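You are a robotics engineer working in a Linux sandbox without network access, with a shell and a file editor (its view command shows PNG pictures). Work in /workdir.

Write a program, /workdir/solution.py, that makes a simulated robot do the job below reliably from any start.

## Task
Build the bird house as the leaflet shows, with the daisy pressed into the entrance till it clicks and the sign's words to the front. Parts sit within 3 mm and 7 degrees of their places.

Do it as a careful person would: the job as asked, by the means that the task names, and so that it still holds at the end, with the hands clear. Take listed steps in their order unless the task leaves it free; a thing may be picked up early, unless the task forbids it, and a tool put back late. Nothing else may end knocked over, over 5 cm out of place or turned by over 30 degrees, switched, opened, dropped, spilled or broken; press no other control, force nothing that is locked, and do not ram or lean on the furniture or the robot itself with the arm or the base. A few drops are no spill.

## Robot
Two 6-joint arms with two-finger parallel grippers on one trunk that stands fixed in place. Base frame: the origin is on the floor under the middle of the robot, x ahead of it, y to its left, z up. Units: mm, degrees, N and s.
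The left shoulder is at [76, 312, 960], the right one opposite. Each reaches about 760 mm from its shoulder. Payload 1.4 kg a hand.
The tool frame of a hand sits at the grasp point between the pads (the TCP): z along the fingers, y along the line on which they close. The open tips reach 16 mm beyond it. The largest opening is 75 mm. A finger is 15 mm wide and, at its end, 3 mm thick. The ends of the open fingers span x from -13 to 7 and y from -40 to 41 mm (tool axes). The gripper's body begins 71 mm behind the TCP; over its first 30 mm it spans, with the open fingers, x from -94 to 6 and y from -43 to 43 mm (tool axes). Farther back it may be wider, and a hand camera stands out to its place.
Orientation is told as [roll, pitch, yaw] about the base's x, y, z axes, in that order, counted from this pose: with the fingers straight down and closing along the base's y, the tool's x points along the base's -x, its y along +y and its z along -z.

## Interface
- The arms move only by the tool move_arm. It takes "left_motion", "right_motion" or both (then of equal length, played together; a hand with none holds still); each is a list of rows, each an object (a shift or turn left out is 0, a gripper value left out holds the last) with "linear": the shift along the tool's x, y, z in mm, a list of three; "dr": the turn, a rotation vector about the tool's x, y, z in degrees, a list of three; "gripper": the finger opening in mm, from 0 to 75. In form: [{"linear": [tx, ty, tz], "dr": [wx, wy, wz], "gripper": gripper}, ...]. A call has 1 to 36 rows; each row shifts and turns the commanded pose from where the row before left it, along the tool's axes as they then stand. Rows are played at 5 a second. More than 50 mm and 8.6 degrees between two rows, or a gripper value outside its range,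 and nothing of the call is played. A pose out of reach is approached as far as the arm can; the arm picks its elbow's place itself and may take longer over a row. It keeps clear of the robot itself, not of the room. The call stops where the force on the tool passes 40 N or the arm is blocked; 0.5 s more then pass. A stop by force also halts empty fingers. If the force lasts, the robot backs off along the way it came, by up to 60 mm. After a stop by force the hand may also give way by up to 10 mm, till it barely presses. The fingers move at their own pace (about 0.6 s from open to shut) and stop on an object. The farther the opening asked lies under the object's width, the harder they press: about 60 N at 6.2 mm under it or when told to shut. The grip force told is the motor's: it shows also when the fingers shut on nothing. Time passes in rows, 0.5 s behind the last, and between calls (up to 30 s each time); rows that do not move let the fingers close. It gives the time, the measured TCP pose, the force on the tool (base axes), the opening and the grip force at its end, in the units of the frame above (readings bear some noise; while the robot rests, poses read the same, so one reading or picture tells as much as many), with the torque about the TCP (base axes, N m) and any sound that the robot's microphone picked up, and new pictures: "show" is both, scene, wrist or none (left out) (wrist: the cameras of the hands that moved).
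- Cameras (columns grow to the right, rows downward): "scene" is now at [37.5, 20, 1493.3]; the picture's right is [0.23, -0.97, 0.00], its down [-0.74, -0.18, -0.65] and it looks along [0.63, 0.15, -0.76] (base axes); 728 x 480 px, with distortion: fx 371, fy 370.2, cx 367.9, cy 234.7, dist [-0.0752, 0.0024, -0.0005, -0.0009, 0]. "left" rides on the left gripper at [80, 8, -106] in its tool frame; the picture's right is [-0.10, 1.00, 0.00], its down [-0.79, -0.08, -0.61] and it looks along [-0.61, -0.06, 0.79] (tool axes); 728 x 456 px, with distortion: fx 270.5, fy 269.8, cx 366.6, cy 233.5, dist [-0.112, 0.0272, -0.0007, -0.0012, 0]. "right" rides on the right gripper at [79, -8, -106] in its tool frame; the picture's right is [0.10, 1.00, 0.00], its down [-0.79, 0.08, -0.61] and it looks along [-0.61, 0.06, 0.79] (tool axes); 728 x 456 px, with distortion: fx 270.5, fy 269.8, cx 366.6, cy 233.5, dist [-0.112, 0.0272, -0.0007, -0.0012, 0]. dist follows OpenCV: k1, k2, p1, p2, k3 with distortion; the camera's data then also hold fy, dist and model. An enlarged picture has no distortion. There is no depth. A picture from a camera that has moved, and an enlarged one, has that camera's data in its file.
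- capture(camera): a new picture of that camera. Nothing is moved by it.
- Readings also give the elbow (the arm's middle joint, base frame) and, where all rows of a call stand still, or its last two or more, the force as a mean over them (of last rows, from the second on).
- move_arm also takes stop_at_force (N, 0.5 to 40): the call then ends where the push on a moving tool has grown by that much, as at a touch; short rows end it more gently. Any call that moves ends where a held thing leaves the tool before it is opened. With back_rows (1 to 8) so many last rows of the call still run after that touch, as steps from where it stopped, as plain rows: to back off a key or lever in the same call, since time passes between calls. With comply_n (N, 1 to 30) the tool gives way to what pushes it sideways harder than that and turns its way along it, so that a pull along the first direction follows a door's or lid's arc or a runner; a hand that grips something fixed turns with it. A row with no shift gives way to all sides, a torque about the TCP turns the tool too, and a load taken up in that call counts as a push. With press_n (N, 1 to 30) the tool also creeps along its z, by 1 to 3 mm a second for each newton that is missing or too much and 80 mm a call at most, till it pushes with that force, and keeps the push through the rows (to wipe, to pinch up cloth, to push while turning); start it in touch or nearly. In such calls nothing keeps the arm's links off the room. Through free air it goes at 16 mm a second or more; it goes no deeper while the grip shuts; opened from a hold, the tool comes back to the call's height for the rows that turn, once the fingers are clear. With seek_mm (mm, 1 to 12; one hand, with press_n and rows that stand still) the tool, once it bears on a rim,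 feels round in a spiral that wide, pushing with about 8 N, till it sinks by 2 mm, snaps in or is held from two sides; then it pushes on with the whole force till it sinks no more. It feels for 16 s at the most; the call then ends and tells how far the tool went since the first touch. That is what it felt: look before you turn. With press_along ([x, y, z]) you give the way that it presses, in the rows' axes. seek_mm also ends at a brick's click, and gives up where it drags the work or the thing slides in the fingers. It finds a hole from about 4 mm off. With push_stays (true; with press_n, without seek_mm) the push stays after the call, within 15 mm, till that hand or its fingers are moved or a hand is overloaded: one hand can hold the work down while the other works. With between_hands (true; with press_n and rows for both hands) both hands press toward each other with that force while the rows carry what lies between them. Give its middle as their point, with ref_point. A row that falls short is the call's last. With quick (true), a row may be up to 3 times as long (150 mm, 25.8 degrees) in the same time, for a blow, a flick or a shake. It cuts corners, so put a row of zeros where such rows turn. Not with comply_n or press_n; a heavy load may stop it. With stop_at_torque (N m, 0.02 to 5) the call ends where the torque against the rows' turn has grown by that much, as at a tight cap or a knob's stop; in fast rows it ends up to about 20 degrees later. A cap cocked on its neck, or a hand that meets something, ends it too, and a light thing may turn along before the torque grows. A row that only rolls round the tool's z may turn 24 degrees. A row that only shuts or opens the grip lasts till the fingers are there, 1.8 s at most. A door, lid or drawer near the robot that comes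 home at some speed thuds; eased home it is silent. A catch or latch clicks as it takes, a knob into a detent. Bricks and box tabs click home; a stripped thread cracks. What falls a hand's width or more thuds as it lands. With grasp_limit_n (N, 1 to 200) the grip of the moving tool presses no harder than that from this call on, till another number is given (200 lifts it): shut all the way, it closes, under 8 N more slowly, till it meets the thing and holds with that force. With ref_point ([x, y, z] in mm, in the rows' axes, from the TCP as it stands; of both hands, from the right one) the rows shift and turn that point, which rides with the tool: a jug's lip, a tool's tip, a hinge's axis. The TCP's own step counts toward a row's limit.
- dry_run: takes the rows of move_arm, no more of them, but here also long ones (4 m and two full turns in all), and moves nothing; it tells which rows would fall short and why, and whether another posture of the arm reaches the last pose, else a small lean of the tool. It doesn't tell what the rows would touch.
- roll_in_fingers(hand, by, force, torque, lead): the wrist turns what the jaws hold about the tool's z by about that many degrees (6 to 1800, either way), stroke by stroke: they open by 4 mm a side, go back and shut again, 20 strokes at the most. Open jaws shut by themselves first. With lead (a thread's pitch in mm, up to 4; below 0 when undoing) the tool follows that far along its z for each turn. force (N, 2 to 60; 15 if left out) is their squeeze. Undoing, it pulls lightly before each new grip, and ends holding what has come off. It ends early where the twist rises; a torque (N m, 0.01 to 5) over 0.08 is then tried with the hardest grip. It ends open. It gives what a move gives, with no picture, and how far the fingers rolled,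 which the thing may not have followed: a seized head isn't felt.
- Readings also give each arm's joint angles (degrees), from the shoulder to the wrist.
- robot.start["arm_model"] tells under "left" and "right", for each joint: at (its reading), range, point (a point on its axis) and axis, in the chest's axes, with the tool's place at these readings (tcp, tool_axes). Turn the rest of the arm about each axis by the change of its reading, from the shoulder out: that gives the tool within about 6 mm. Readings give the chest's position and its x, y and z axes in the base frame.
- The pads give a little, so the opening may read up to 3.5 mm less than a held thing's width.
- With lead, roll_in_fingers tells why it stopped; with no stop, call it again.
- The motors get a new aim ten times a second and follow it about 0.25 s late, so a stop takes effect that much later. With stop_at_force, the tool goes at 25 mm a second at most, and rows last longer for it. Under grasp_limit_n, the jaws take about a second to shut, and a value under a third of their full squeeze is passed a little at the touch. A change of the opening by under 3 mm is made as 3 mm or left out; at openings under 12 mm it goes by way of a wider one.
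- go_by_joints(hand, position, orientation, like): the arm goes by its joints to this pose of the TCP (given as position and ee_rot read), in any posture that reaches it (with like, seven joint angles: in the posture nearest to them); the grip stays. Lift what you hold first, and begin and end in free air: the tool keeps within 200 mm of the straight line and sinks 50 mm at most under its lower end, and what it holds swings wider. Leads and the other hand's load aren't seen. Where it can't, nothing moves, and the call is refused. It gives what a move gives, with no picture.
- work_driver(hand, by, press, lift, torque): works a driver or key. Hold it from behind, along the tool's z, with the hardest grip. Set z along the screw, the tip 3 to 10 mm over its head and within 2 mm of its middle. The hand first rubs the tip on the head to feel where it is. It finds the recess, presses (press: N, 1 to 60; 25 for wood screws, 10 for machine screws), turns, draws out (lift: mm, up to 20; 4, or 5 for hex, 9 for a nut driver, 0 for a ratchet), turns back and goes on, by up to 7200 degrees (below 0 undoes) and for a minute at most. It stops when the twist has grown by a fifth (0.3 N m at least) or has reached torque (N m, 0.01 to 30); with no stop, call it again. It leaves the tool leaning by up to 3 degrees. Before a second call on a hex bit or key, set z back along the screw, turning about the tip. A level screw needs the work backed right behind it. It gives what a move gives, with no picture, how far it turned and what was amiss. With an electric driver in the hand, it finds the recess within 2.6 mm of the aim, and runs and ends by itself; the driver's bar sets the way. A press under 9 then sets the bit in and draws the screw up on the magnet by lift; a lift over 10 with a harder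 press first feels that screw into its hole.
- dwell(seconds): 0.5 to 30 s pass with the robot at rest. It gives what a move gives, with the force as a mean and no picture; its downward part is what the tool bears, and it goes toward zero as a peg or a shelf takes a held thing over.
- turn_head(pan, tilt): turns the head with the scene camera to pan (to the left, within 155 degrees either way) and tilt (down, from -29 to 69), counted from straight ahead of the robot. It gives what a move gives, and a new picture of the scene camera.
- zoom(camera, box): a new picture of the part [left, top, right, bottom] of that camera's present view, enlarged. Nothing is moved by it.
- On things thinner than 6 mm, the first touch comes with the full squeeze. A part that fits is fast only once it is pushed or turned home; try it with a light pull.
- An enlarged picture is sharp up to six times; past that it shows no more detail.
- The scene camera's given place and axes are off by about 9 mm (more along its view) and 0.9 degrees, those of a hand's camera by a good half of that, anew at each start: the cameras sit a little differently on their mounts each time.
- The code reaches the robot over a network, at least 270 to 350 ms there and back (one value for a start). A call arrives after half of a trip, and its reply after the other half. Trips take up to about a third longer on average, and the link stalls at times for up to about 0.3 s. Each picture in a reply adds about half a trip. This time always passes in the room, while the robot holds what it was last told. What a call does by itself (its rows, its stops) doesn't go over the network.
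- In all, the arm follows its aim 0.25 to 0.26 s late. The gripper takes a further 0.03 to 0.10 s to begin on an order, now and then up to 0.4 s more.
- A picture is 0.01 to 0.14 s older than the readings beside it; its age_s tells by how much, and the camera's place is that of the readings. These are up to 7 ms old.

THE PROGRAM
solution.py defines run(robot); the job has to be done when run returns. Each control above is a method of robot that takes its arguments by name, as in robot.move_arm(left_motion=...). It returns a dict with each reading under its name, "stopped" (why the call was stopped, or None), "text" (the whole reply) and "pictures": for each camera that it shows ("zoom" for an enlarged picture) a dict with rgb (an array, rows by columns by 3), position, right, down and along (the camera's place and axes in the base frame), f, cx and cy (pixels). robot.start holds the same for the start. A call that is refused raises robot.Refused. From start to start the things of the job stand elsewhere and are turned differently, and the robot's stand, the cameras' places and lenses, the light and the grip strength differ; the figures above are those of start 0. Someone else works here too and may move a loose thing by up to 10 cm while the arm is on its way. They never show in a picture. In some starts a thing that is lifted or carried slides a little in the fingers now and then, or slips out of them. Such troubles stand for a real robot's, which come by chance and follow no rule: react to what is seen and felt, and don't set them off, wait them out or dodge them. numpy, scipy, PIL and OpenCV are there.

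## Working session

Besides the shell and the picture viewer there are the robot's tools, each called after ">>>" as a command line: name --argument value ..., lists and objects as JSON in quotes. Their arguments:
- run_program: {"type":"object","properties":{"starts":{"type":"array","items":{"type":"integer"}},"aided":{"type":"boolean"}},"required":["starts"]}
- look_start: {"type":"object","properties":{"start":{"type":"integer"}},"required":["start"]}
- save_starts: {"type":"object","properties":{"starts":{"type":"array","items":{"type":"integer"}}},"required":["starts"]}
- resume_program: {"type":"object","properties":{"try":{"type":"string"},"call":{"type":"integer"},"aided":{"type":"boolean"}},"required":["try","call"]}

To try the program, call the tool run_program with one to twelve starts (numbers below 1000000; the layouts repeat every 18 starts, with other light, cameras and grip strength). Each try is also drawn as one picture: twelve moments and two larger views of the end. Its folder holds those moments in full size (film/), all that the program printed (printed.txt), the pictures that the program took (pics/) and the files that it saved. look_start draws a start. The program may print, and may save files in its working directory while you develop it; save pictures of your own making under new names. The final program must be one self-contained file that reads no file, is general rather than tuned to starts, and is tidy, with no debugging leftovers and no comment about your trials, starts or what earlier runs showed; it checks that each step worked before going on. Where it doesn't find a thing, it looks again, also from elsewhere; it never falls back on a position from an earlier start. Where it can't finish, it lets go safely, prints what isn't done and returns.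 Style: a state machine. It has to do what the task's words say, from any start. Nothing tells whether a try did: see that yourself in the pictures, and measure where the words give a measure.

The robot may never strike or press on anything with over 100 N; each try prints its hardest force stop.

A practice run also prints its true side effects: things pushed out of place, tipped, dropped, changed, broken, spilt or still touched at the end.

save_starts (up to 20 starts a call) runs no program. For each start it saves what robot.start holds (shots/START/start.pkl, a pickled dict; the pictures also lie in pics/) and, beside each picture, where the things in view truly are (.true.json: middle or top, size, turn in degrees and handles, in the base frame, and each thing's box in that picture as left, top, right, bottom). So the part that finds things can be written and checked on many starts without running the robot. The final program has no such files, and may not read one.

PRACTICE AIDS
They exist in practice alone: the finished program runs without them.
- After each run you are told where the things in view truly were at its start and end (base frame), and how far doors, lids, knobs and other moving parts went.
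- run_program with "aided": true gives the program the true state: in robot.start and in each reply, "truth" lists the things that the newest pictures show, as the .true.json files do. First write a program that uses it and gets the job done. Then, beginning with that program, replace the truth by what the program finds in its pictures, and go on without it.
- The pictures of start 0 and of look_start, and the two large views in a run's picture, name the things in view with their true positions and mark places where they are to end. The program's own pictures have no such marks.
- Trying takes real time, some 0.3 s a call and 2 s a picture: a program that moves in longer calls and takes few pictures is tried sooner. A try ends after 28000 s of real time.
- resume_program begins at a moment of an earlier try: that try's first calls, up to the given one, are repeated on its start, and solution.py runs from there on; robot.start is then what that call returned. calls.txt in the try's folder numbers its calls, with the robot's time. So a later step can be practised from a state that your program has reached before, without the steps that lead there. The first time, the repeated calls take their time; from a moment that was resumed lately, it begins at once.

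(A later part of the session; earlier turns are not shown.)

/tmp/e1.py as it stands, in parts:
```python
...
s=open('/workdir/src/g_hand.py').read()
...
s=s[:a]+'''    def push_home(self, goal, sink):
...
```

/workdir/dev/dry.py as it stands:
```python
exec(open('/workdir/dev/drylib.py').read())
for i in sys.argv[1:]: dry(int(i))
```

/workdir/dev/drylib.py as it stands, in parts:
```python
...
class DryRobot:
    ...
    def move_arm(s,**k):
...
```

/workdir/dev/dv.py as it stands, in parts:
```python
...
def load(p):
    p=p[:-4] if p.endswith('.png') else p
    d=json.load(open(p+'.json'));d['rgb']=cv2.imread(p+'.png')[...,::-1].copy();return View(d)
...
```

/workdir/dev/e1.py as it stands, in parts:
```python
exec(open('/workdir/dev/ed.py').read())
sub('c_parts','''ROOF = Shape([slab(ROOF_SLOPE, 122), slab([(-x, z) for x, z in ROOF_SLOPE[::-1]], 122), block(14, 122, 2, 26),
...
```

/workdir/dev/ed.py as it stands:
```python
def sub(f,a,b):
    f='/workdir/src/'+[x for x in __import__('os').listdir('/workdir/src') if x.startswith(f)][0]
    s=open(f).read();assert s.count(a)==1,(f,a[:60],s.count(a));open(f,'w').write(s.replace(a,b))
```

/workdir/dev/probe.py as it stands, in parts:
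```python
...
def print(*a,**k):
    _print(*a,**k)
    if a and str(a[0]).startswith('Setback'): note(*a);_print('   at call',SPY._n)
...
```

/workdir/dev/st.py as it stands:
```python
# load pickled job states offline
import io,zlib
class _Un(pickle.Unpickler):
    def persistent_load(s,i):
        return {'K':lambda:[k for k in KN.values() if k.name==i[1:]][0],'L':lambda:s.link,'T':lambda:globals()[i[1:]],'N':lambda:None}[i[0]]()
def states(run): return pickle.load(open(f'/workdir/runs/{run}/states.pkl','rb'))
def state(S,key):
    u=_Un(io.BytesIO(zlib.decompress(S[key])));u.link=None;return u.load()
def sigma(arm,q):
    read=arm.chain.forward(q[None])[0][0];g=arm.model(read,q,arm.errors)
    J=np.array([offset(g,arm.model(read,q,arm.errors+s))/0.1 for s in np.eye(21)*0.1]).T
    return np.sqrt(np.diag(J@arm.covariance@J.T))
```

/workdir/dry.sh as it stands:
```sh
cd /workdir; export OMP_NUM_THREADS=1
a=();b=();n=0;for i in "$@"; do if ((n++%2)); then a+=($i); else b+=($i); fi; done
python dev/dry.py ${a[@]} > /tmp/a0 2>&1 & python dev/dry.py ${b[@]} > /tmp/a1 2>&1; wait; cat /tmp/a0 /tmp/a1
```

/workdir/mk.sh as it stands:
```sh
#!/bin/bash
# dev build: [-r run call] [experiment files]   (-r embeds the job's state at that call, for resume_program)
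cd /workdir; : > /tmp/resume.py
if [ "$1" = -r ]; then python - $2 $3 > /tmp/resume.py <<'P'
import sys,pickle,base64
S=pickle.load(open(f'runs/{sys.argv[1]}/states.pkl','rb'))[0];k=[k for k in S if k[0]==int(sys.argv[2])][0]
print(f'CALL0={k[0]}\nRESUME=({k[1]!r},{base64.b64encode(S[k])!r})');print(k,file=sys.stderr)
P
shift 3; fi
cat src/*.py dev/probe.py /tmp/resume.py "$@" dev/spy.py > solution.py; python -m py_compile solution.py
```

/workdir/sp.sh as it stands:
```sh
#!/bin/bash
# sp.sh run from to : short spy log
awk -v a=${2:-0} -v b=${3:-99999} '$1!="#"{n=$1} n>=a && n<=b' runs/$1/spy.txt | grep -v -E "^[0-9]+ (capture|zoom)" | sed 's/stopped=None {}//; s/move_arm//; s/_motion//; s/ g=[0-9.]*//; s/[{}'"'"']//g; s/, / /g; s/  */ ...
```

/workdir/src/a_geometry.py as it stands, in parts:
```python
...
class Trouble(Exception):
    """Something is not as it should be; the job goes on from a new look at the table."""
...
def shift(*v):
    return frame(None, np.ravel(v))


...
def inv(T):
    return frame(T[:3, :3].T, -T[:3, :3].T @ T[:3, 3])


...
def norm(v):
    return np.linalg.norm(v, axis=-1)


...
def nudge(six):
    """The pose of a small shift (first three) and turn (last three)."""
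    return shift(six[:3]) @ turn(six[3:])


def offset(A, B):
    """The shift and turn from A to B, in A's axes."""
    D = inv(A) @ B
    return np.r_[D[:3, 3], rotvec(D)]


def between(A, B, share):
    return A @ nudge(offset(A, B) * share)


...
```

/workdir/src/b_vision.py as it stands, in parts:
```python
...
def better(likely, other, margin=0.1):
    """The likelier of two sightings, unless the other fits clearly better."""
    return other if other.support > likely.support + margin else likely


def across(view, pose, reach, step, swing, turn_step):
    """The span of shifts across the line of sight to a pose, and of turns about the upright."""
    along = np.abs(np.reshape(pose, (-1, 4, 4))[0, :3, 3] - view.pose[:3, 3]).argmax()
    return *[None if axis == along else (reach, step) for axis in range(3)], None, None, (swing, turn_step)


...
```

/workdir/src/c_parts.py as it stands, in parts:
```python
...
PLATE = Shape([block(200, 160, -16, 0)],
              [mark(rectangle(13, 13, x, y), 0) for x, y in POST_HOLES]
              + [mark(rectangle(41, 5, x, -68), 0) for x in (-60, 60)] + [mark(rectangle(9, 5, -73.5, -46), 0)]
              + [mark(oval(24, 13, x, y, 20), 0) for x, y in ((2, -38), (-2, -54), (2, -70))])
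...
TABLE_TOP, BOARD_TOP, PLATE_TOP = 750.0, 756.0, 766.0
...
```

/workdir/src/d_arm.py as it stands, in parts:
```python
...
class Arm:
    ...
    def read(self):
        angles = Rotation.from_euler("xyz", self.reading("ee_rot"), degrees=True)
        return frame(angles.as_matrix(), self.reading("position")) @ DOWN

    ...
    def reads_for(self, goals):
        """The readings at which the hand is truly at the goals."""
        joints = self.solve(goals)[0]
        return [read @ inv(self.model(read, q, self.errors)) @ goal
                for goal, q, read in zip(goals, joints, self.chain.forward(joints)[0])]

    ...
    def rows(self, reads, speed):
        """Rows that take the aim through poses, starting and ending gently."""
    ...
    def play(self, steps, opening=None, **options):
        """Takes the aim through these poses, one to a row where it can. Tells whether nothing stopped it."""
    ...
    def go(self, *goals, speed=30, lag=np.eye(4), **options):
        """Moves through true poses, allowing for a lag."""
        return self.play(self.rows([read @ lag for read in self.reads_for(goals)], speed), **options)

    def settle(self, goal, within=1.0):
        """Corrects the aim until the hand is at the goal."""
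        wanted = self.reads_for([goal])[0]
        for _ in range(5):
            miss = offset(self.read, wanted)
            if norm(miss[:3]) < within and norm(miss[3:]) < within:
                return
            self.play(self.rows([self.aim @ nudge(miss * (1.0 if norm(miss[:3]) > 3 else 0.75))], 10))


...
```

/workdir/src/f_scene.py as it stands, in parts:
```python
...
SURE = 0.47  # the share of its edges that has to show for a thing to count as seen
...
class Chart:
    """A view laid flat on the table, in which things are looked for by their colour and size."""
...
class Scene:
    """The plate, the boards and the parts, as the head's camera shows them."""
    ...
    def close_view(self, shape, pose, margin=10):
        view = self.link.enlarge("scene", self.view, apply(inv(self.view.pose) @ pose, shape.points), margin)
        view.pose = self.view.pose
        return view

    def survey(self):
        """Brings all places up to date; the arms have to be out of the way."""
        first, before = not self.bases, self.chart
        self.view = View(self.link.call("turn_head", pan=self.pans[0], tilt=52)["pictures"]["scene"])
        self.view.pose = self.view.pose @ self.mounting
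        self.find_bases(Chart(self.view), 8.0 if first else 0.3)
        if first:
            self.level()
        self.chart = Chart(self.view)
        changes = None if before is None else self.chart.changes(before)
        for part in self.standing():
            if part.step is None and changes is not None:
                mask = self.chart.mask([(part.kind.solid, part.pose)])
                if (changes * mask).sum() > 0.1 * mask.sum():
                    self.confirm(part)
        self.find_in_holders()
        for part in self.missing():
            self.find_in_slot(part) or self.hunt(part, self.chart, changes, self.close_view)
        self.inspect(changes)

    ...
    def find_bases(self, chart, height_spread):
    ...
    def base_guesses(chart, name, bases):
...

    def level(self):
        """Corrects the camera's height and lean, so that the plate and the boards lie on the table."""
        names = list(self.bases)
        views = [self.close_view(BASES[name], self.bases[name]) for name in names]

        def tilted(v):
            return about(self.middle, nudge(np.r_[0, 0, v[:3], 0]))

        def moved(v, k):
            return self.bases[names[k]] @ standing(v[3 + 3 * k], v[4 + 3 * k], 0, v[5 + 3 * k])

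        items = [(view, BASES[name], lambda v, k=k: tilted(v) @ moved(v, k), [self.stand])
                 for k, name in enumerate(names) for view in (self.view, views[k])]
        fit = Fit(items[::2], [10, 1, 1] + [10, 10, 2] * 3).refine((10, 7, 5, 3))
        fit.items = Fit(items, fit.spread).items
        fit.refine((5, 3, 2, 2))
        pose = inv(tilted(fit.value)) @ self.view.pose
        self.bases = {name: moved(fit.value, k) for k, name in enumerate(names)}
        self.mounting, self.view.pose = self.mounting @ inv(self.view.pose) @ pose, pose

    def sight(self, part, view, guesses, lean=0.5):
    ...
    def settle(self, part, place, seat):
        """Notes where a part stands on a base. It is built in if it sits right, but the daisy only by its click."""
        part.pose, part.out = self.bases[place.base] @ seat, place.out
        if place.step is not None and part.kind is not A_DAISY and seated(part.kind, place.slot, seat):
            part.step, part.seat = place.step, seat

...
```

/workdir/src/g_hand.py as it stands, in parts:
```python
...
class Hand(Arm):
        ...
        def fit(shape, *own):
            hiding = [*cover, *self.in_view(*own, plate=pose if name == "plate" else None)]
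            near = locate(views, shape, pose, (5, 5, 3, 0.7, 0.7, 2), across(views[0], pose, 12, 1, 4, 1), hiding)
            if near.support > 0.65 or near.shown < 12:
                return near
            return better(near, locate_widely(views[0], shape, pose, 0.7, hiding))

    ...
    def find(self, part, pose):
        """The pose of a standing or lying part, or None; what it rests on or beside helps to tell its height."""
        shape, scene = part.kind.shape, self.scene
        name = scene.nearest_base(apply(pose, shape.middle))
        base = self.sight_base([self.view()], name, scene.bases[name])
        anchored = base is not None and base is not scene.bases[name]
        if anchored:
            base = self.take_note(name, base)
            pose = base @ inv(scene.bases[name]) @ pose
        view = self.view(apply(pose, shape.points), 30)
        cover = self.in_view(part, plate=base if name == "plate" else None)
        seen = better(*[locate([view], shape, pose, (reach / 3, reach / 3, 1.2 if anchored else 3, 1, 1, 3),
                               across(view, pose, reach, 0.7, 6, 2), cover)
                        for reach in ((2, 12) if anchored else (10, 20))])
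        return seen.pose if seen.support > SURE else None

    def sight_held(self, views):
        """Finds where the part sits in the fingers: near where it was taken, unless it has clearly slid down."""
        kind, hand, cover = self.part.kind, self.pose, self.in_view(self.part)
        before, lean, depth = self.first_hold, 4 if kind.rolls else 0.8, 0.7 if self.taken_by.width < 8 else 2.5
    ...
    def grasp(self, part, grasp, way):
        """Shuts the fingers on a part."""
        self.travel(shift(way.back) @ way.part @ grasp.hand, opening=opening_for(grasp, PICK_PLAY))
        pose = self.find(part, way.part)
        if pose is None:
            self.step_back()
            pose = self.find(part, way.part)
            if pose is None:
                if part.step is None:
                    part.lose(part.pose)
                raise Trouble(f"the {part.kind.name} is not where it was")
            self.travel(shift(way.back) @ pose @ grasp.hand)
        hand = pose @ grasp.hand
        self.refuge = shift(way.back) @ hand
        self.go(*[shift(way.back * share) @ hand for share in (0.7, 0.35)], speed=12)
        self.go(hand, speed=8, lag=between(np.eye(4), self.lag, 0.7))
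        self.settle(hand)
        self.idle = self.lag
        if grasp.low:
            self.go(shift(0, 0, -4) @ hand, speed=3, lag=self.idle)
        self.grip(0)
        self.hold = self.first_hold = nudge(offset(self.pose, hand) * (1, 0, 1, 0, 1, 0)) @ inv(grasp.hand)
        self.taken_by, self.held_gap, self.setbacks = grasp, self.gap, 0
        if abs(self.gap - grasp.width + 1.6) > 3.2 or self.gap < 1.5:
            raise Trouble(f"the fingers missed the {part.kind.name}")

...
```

View /workdir/runs/031_start9/film.png

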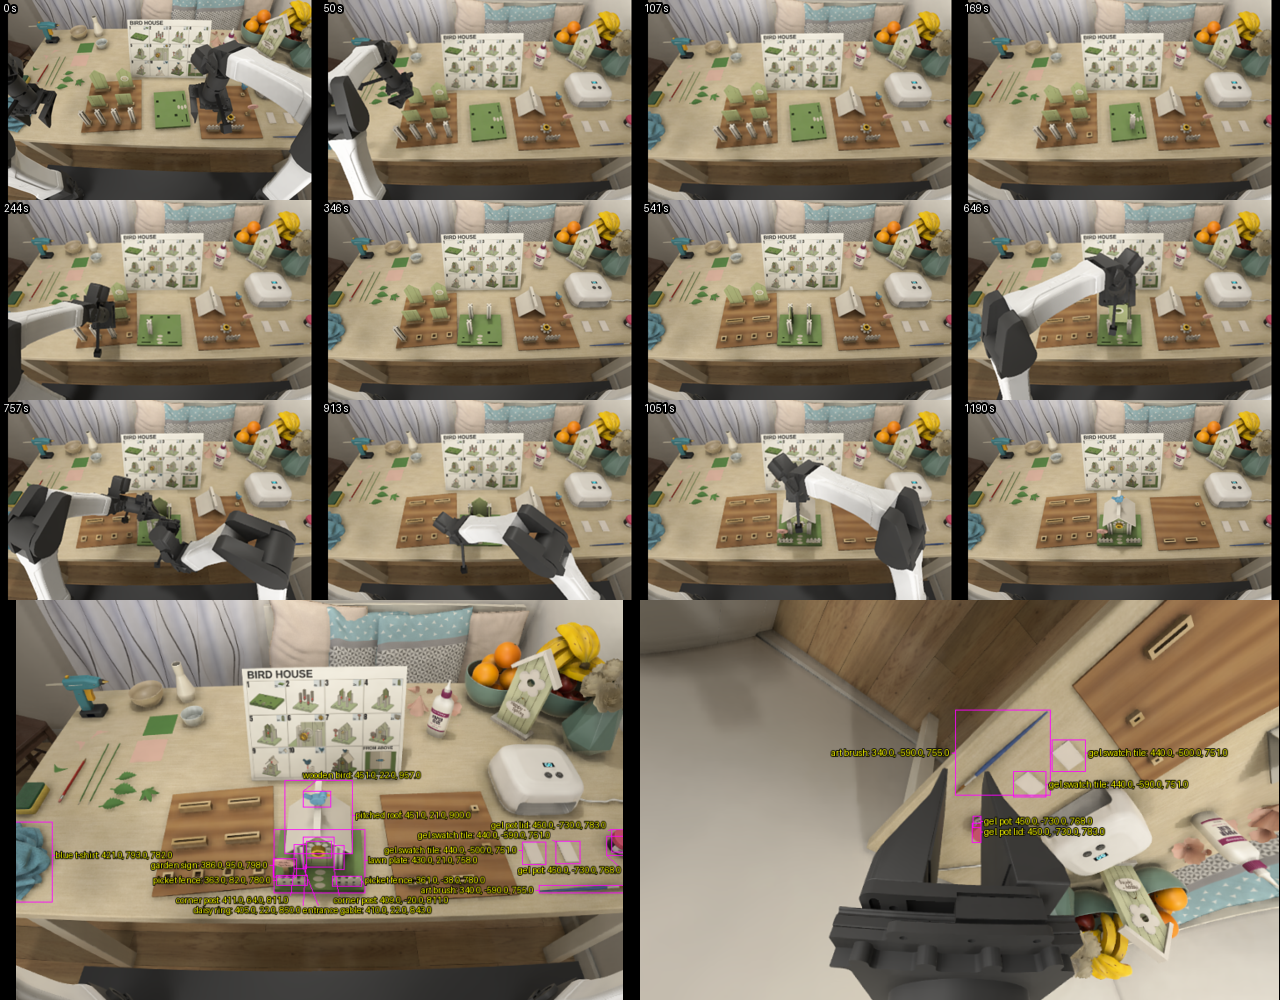

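```bash
cd /workdir; python dev/show.py 031_start14 4 7; ./sp.sh 031_start15 305 325 260
```

```text
# choose side wall None
# plan_righting side wall None
# pick side wall 5 L71/35
307 left: 14 t=576.9 p=[359.5 423.6 895.4] r=[-0.2 -34.7 -0.5] f=[3.8 1.3 0.0] gap=74.9 
310 left: 6 t=580.0 p=[367.4 424.4 869.1] r=[0.6 -35.3 -1.3] f=[-0.6 -0.5 1.3] gap=74.9 
311 left: 5 t=581.9 p=[373.3 423.8 865.1] r=[0.4 -36.2 -1.2] f=[-6.4 0.2 8.9] gap=74.9 
312 left: 4 t=583.6 p=[374.5 422.8 863.5] r=[0.0 -36.5 -0.7] f=[-12.1 3.2 19.8] gap=74.9 
313 left: 4 t=585.2 p=[374.7 421.5 859.9] r=[-0.1 -36.0 -0.8] f=[-12.7 0.8 24.9] gap=74.9 
314 left: 1 t=586.2 p=[375.3 420.5 859.2] r=[0.0 -36.3 -1.2] f=[-17.0 2.7 29.2] gap=74.9 
315 left: 1 t=587.2 p=[375.8 420.1 858.7] r=[-0.2 -36.5 -1.2] f=[-18.9 0.2 32.7] gap=74.9 
316 left: 1 t=588.4 p=[374.7 418.2 862.2] r=[-1.5 -36.6 -0.3] f=[-0.7 0.8 1.0] gap=74.9 stopped=stopped in row 1 (left hand): the force on the tool passed its limit at 41 N (the readings are from after the stop); the commanded pose is now the measured one stop
317 left: 1 t=590.1 p=[377.3 420.2 862.8] r=[0.0 -37.0 -1.2] f=[-1.4 -0.9 2.7] gap=69.5 stopped=None stops so far: 1 the hardest at 41 Nstops so far: 1 the hardest at 41 N
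318 left: 6 t=592.1 p=[374.3 418.5 890.1] r=[-0.4 -36.1 -1.1] f=[-2.2 -0.9 -1.7] gap=69.5 stopped=None stops so far: 1 the hardest at 41 Nstops so far: 1 the hardest at 41 N
# steady side wall 5 L71/35
# carry side wall 5 L71/35
319 left: 31 t=599.5 p=[456.4 87.3 1022.9] r=[0.4 -37.4 -90.2] f=[-6.2 1.5 -3.0] gap=69.5 stopped=None stops so far: 1 the hardest at 41 Nstops so far: 1 the hardest at 41 N
# mouth [[0.3 -2.4 49.2] [0.3 -1.4 49.4]] rot [-0.4 -0.1 0.8] lag [-0. -0.9 4.6]
# insert side wall 5 L71/35
322 left: 6 t=602.7 p=[457.6 86.1 991.9] r=[-0.2 -37.1 -90.7] f=[1.8 -0.8 0.5] gap=69.5 stopped=None stops so far: 1 the hardest at 41 Nstops so far: 1 the hardest at 41 N
323 left: 4 t=604.3 p=[457.0 85.6 981.5] r=[-0.1 -37.1 -90.7] f=[1.9 -0.9 0.0] gap=69.5 stopped=None stops so far: 1 the hardest at 41 Nstops so far: 1 the hardest at 41 N
# mouth [[0.7 -1.7 8.0] [0.7 -1.6 7.6]] rot [-0. 0.3 0.1] lag [-0.1 -1.6 1.4]
```

View /workdir/dev/v.png

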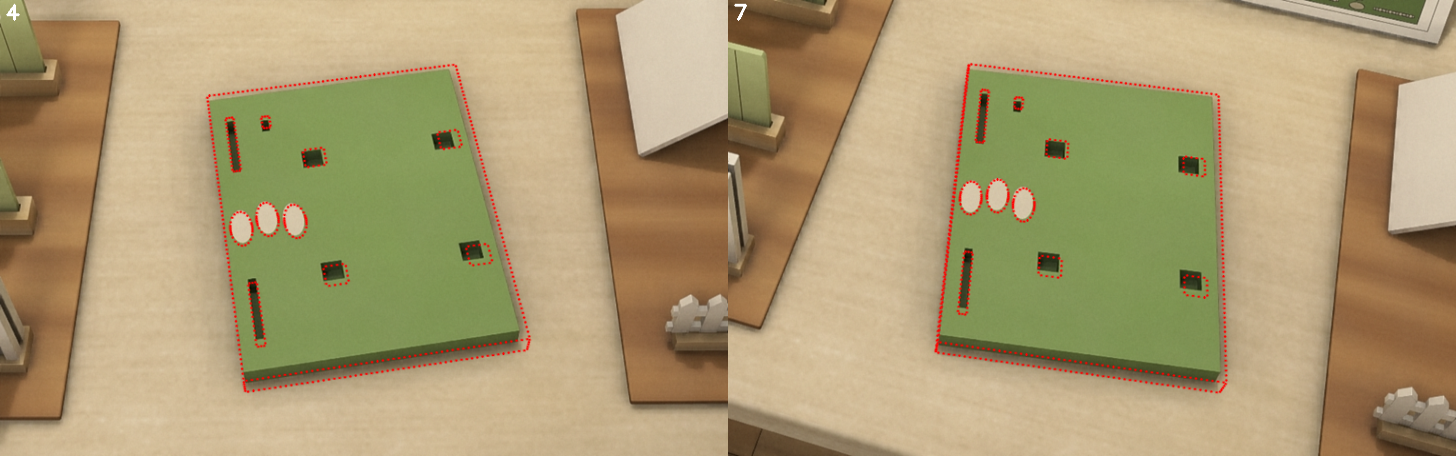

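```bash
cd /workdir; awk '$1>=655 && $1<=690' runs/031_start16/vision.txt | grep -E "bird|right|plate" | cut -c1-170; python dev/show.py 031_start16 659 662 671 674
```

```text
655 plate sup=0.95 n=126 d=[-0.07 -0.    0.04 -0.   -0.    0.01] at=[461.6 -21.7 766. ] yaw=-88.5 up=1.00
655 right sup=0.79 n=212 d=[-0.   -0.01  0.03  0.   -0.   -0.  ] at=[ 400.  -326.5  756. ] yaw=-94.1 up=1.00
658 right sup=0.90 n=42 d=[ 3.04 -1.27 -1.04 -0.23 -0.19  0.4 ] at=[ 398.6 -329.4  755. ] yaw=-93.7 up=1.00
659 bird sup=0.23 n=138 d=[ 0.18 -0.18 -0.68 -0.    0.15 -0.61] at=[ 542.2 -455.1  759.6] yaw=-135.0 up=1.00
659 bird sup=0.41 n=141 d=[-1.5   2.13  0.73  0.17  0.01 -0.15] at=[ 545.  -455.5  761. ] yaw=-134.5 up=1.00
661 right sup=0.92 n=40 d=[ 3.23 -1.   -0.54 -0.08 -0.19  0.36] at=[ 398.8 -329.6  755.5] yaw=-93.7 up=1.00
662 bird sup=0.43 n=134 d=[-0.79  0.08  0.99 -0.51 -0.28  1.3 ] at=[ 543.2 -454.9  762.1] yaw=-133.1 up=1.00
662 bird sup=0.44 n=134 d=[-1.09  0.41  0.61 -0.42  0.14  1.36] at=[ 543.6 -454.9  761.7] yaw=-133.0 up=1.00
665 plate sup=0.96 n=126 d=[ 0.07  0.    0.04 -0.   -0.   -0.  ] at=[461.6 -21.8 766. ] yaw=-88.5 up=1.00
665 right sup=0.78 n=213 d=[-0.    0.    0.03  0.   -0.    0.  ] at=[ 400.  -326.5  756. ] yaw=-94.1 up=1.00
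666 bird sup=0.19 n=119 d=[-1.89  3.8  -0.12  0.02  0.01  0.11] at=[ 476.1 -428.4  767.9] yaw=-4.0 up=1.00
667 bird sup=0.90 n=136 d=[ 2.06 -0.56 -0.05  0.04 -0.04  0.09] at=[ 543.  -453.6  761.5] yaw=-134.9 up=1.00
667 bird sup=0.89 n=136 d=[ 0.02  0.03 -0.02  0.04 -0.02  0.14] at=[ 543.  -453.6  761.5] yaw=-134.8 up=1.00
667 bird sup=0.90 n=136 d=[ 2.05  0.15 -0.72  0.37 -0.05  0.42] at=[ 543.5 -454.1  760.8] yaw=-134.6 up=1.00
670 right sup=0.91 n=42 d=[ 1.72 -0.39 -0.74 -0.2  -0.26  0.24] at=[ 399.5 -328.1  755.3] yaw=-93.9 up=1.00
671 bird sup=0.21 n=139 d=[ 0.01 -0.04  0.84 -0.09  0.13 -0.36] at=[ 543.  -454.5  761.7] yaw=-134.9 up=1.00
671 bird sup=0.45 n=143 d=[-1.59  3.92  1.45 -0.26  0.18  0.46] at=[ 547.  -456.1  762.3] yaw=-134.1 up=1.00
673 right sup=0.90 n=40 d=[ 1.83 -0.2   0.12 -0.08 -0.16  0.24] at=[ 399.7 -328.3  756.1] yaw=-93.9 up=1.00
674 bird sup=0.18 n=139 d=[ 0.05 -0.03 -0.29  0.06  0.   -0.58] at=[ 543.1 -454.6  761.4] yaw=-135.1 up=1.00
674 bird sup=0.44 n=144 d=[-1.45  2.26  0.67  0.09  0.2  -0.14] at=[ 545.8 -455.1  762.4] yaw=-134.7 up=1.00
677 plate sup=0.95 n=126 d=[-0.07 -0.    0.04 -0.   -0.    0.  ] at=[461.6 -21.7 766. ] yaw=-88.5 up=1.00
677 right sup=0.78 n=213 d=[ 0.   -0.01  0.03  0.   -0.    0.  ] at=[ 400.  -326.5  756. ] yaw=-94.1 up=1.00
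678 bird sup=0.19 n=130 d=[ 1.78 -3.93 -0.12  0.05  0.   -2.22] at=[ 476.2 -428.2  767.9] yaw=173.7 up=1.00
679 bird sup=0.91 n=136 d=[ 2.11 -0.66 -0.04  0.05 -0.02  0.24] at=[ 543.  -453.6  761.5] yaw=-134.8 up=1.00
679 bird sup=0.89 n=136 d=[ 0.01  0.03 -0.03  0.04 -0.02  0.03] at=[ 543.  -453.6  761.5] yaw=-134.7 up=1.00
679 bird sup=0.90 n=136 d=[ 2.1   0.04 -0.71  0.37 -0.03  0.46] at=[ 543.5 -454.   760.8] yaw=-134.5 up=1.00
682 right sup=0.84 n=63 d=[ 0.47 -1.58 -2.46 -0.45 -0.59  0.21] at=[ 398.4 -326.8  753.5] yaw=-93.9 up=1.00
683 bird sup=0.24 n=92 d=[-0.   -0.19 -0.26 -0.15 -0.03 -0.35] at=[ 542.  -453.3  759.2] yaw=-134.9 up=1.00
683 bird sup=0.43 n=123 d=[ 2.99 -5.28 -0.13 -0.35  0.02 -0.03] at=[ 536.3 -451.8  759.3] yaw=-134.6 up=1.00
685 right sup=0.82 n=63 d=[ 1.93 -1.37 -0.72 -0.26 -0.59  0.19] at=[ 398.5 -328.3  755.3] yaw=-93.9 up=1.00
686 bird sup=0.20 n=89 d=[ 0.    0.21 -0.32 -0.13  0.16 -0.58] at=[ 542.3 -454.8  761.1] yaw=-135.1 up=1.00
686 bird sup=0.47 n=126 d=[ 3.22 -5.68  0.05 -0.26  0.14  0.08] at=[ 535.8 -452.9  761.4] yaw=-134.5 up=1.00
```

View /workdir/dev/v.png

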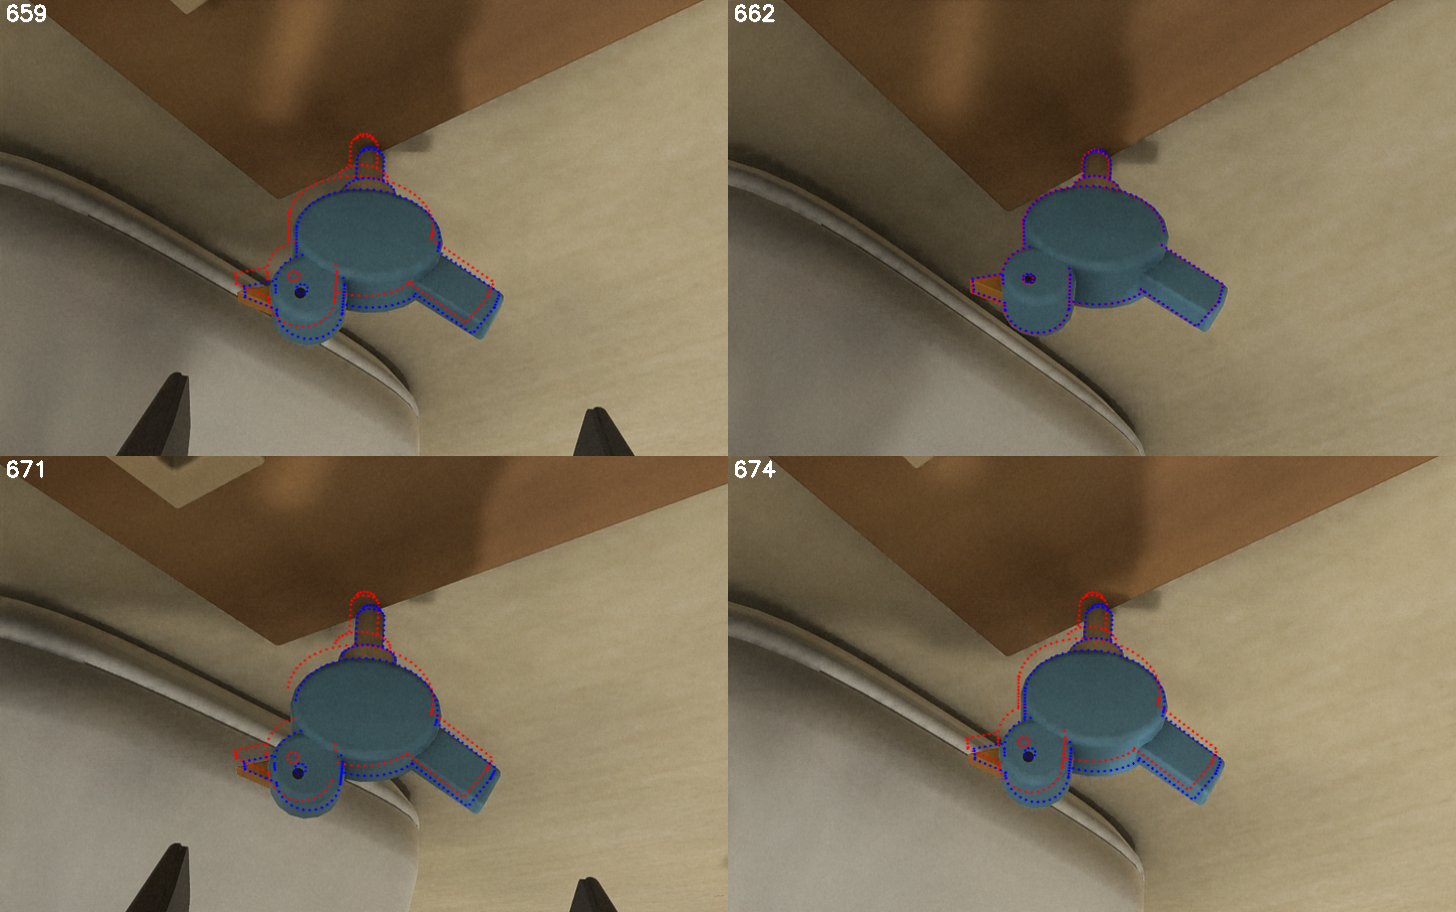

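```bash
cd /workdir; cat > /tmp/e3.py <<'E'
exec(open('/workdir/dev/ed.py').read())
sub('f_scene','''        self.find_bases(Chart(self.view), 8.0 if first else 0.3)
        if first:
''','''        if first:
            self.gauge()
        self.find_bases(Chart(self.view), 6.0 if first else 0.3)
        if first:
''')
sub('f_scene','''    def level(self):
''','''    def remount(self, motion):
        """Takes in that the camera is so far from where it is told to be."""
        pose = motion @ self.view.pose
        self.mounting, self.view.pose = self.mounting @ inv(self.view.pose) @ pose, pose

    def gauge(self):
        """Corrects the camera's height by the size at which it shows the plate."""
        for poses in self.base_guesses(Chart(self.view), "plate", {}):
            view, sight = self.close_view(PLATE, poses[0], 20), (self.view.pose - poses[0])[:3, 3]
            guesses = [shift(sight * share) @ pose for pose in poses for share in np.linspace(-0.06, 0.06, 7)]
            seen = locate([view], PLATE, guesses, (8, 8, 8, 1.3, 1.3, 5), across(view, poses, 12, 1.5, 6, 1.5),
                          [self.stand])
            if seen.support > SURE:
                self.remount(shift(0, 0, PLATE_TOP - seen.pose[2, 3]))
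                return

    def level(self):
''')
sub('f_scene','''        pose = inv(tilted(fit.value)) @ self.view.pose
        self.bases = {name: moved(fit.value, k) for k, name in enumerate(names)}
        self.mounting, self.view.pose = self.mounting @ inv(self.view.pose) @ pose, pose
''','''        self.remount(inv(tilted(fit.value)))
        self.bases = {name: moved(fit.value, k) for k, name in enumerate(names)}
''')
sub('d_arm','''        """Corrects the aim until the hand is at the goal."""
        wanted = self.reads_for([goal])[0]
        for _ in range(5):
            miss = offset(self.read, wanted)
            if norm(miss[:3]) < within and norm(miss[3:]) < within:
                return
            self.play(self.rows([self.aim @ nudge(miss * (1.0 if norm(miss[:3]) > 3 else 0.75))], 10))
''','''        """Corrects the aim until the hand is at the goal, but does not force it there. Gives what it misses by."""
        wanted, first = self.reads_for([goal])[0], self.aim
        for _ in range(5):
            miss = offset(self.read, wanted)
            aim = self.aim @ nudge(miss * (1.0 if norm(miss[:3]) > 3 else 0.75))
            if norm(miss.reshape(2, 3)).max() < within or norm((aim - first)[:3, 3]) > 9:
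                break
            self.play(self.rows([aim], 10))
        return norm((self.read - wanted)[:3, 3])
''')
sub('g_hand','''        self.go(*[shift(way.back * share) @ hand for share in (0.7, 0.35)], speed=12)
        self.go(hand, speed=8, lag=between(np.eye(4), self.lag, 0.7))
        self.settle(hand)
        self.idle = self.lag
''','''        self.go(*[shift(way.back * share) @ hand for share in (0.8, 0.55)], speed=12)
        tight = self.gap < grasp.width + 9
        if tight:
            self.settle(shift(way.back * 0.55) @ hand, 0.8)
        self.go(shift(way.back * 0.3) @ hand, hand, speed=8, lag=between(np.eye(4), self.lag, 1.0 if tight else 0.7))
        if self.settle(hand) > 4 and not grasp.low:
            raise Trouble(f"the fingers are stopped short of the {part.kind.name}")
        self.idle = self.lag
''')
sub('g_hand','''                        for reach in ((2, 12) if anchored else (10, 20))])
''','''                        for reach in ((2, 12) if anchored else (10, 20))])
        if seen.support < 0.65:
            guesses = [shift(0, 0, side * (BOARD_TOP - TABLE_TOP)) @ pose for side in (-1, 1)]
            seen = better(seen, locate([view], shape, guesses, (4, 4, 2, 1, 1, 3), across(view, pose, 16, 0.7, 6, 2),
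                                       cover))
''')
E
python /tmp/e3.py; cat > dev/t47.py <<'E'
exec(open('/workdir/dev/rp.py').read())
seen_=set()
for d in sorted(glob.glob('runs/0*_start*'))[::-1]:
    st=d.split('_')[1]
    if st in seen_ or not os.path.exists(d+'/pics/005_zoom.png') or not os.path.exists(d+'/pics/004_scene.png'): continue
    seen_.add(st);out=[]
    for extra in (0,-25,25):
        sc=Scene(None);sc.view=load(d+'/pics/004_scene.png');sc.view.pose=sc.view.pose@shift(0,0,extra);z=load(d+'/pics/005_zoom.png')
        def cv(*a): z.pose=sc.view.pose;return z
        sc.close_view=cv;p0=sc.view.pose[2,3]-0;_l=locate;R=[]
        def locate(*a,**k): s=_l(*a,**k);R.append(s.support);return s
        t=time.time();sc.gauge();locate=_l
        out.append(f'{sc.view.pose[2,3]:.1f}({sc.view.pose[2,3]-p0:+.0f}) {R[-1]:.2f}')
    print(st,out,f'{time.time()-t:.1f}s',flush=True)
E
python dev/t47.py
```

```text
start9 ['1497.0(+8) 0.99', '1496.6(-13) 0.99', '1496.7(+27) 0.99'] 0.6s
start17 ['1489.2(-0) 0.99', '1489.6(-19) 0.99', '1489.6(+20) 0.99'] 0.6s
start16 ['1485.3(-4) 0.99', '1485.5(-24) 0.99', '1485.1(+15) 0.99'] 0.6s
start15 ['1499.8(+10) 0.98', '1499.6(-9) 0.98', '1499.7(+30) 0.98'] 0.7s
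start14 ['1517.2(+30) 0.99', '1517.4(+11) 0.99', '1516.7(+50) 0.99'] 0.6s
start10 ['1482.8(-7) 0.99', '1482.9(-26) 0.99', '1483.0(+13) 0.99'] 0.7s
start5 ['1489.8(+0) 0.94', '1491.6(-17) 0.97', '1491.9(+22) 0.97'] 0.7s
start4 ['1488.7(-1) 0.99', '1488.8(-20) 0.99', '1488.9(+19) 0.99'] 0.6s
start25 ['1478.3(-11) 0.99', '1477.7(-31) 0.99', '1478.0(+9) 0.99'] 0.7s
start21 ['1502.6(+16) 0.99', '1502.1(-4) 0.99', '1502.2(+36) 0.99'] 0.6s
start12 ['1508.0(+19) 0.99', '1508.1(-1) 0.99', '1507.9(+38) 0.99'] 0.6s
start11 ['1470.0(-19) 0.99', '1470.2(-39) 0.99', '1469.9(+0) 0.99'] 0.7s
start6 ['1483.5(-6) 0.98', '1483.6(-25) 0.98', '1483.8(+14) 0.98'] 0.6s
start44 ['1486.3(-3) 0.98', '1486.0(-23) 0.98', '1486.1(+16) 0.98'] 0.6s
start8 ['1486.4(-3) 0.99', '1486.1(-23) 0.99', '1486.2(+17) 0.99'] 0.7s
start7 ['1476.9(-12) 0.99', '1477.0(-32) 0.99', '1477.1(+8) 0.99'] 0.7s
start3 ['1495.4(+6) 0.99', '1495.5(-14) 0.99', '1494.9(+25) 0.99'] 0.6s
start1 ['1485.7(-3) 0.99', '1485.5(-23) 0.99', '1485.9(+16) 0.99'] 0.6s
start2 ['1495.0(+5) 0.98', '1495.3(-14) 0.98', '1495.8(+26) 0.98'] 0.6s
start0 ['1496.7(+7) 0.99', '1496.4(-13) 0.99', '1496.5(+27) 0.99'] 0.6s
start13 ['1491.9(+2) 0.98', '1491.9(-17) 0.98', '1491.8(+22) 0.98'] 0.6s
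```

```bash
cd /workdir; ./mk.sh; awk 'length>120{print FILENAME": "FNR}' src/*.py; cat > st.sh <<'E'
#!/bin/bash
# st.sh RUNPREFIX : states of each start in short
for d in runs/$1*; do echo "== $d: $(grep -E '^# (pick|turn_plate|set_right|Setback|search|stow|give_up)' $d/spy.txt | sed 's/# //; s/pick //; s/ None//; s/side //; s/ gable//' | tr '\n' ';')"; grep -o "^[0-9]* .*stopped=stopped[^{]*" $d/spy.txt | sed 's/ move_arm.*stopped=/ /'; grep "heard" $d/spy.txt | sed -E "s/^([0-9]+).*'heard': '([^']*)'.*/\1:\2/" | tr '\n' ' '; echo; done
E
chmod +x st.sh; bash dry.sh 0 3
```

```text
3 31s calls=298 rows=2842 built=14 pos:L20/20 pos:R20/30(turn>425,30,-90) pos:R20/40 pos:L20/20 pos:L20/30 sid:L4/30 sid:L71/25 pla:L71/40 ent:L71/30 dai:R30/-20 ent:L4/70 sig:R6/20 fen:R5/30 fen:R64/40 fen:R5/30 roo:R14/30 bir:R53/40 The bird house is built.
0 23s calls=276 rows=2563 built=14 pos:L20/20 pos:L20/30(turn>430,30,-91) pos:L20/30 pos:L20/20 pos:L20/30 sid:L71/40 sid:L71/35 pla:L71/40 ent:L71/30 dai:R30/-10 ent:L4/70 sig:R48/50 fen:R64/40 fen:R64/35 roo:R14/40 bir:R53/40 The bird house is built.
```

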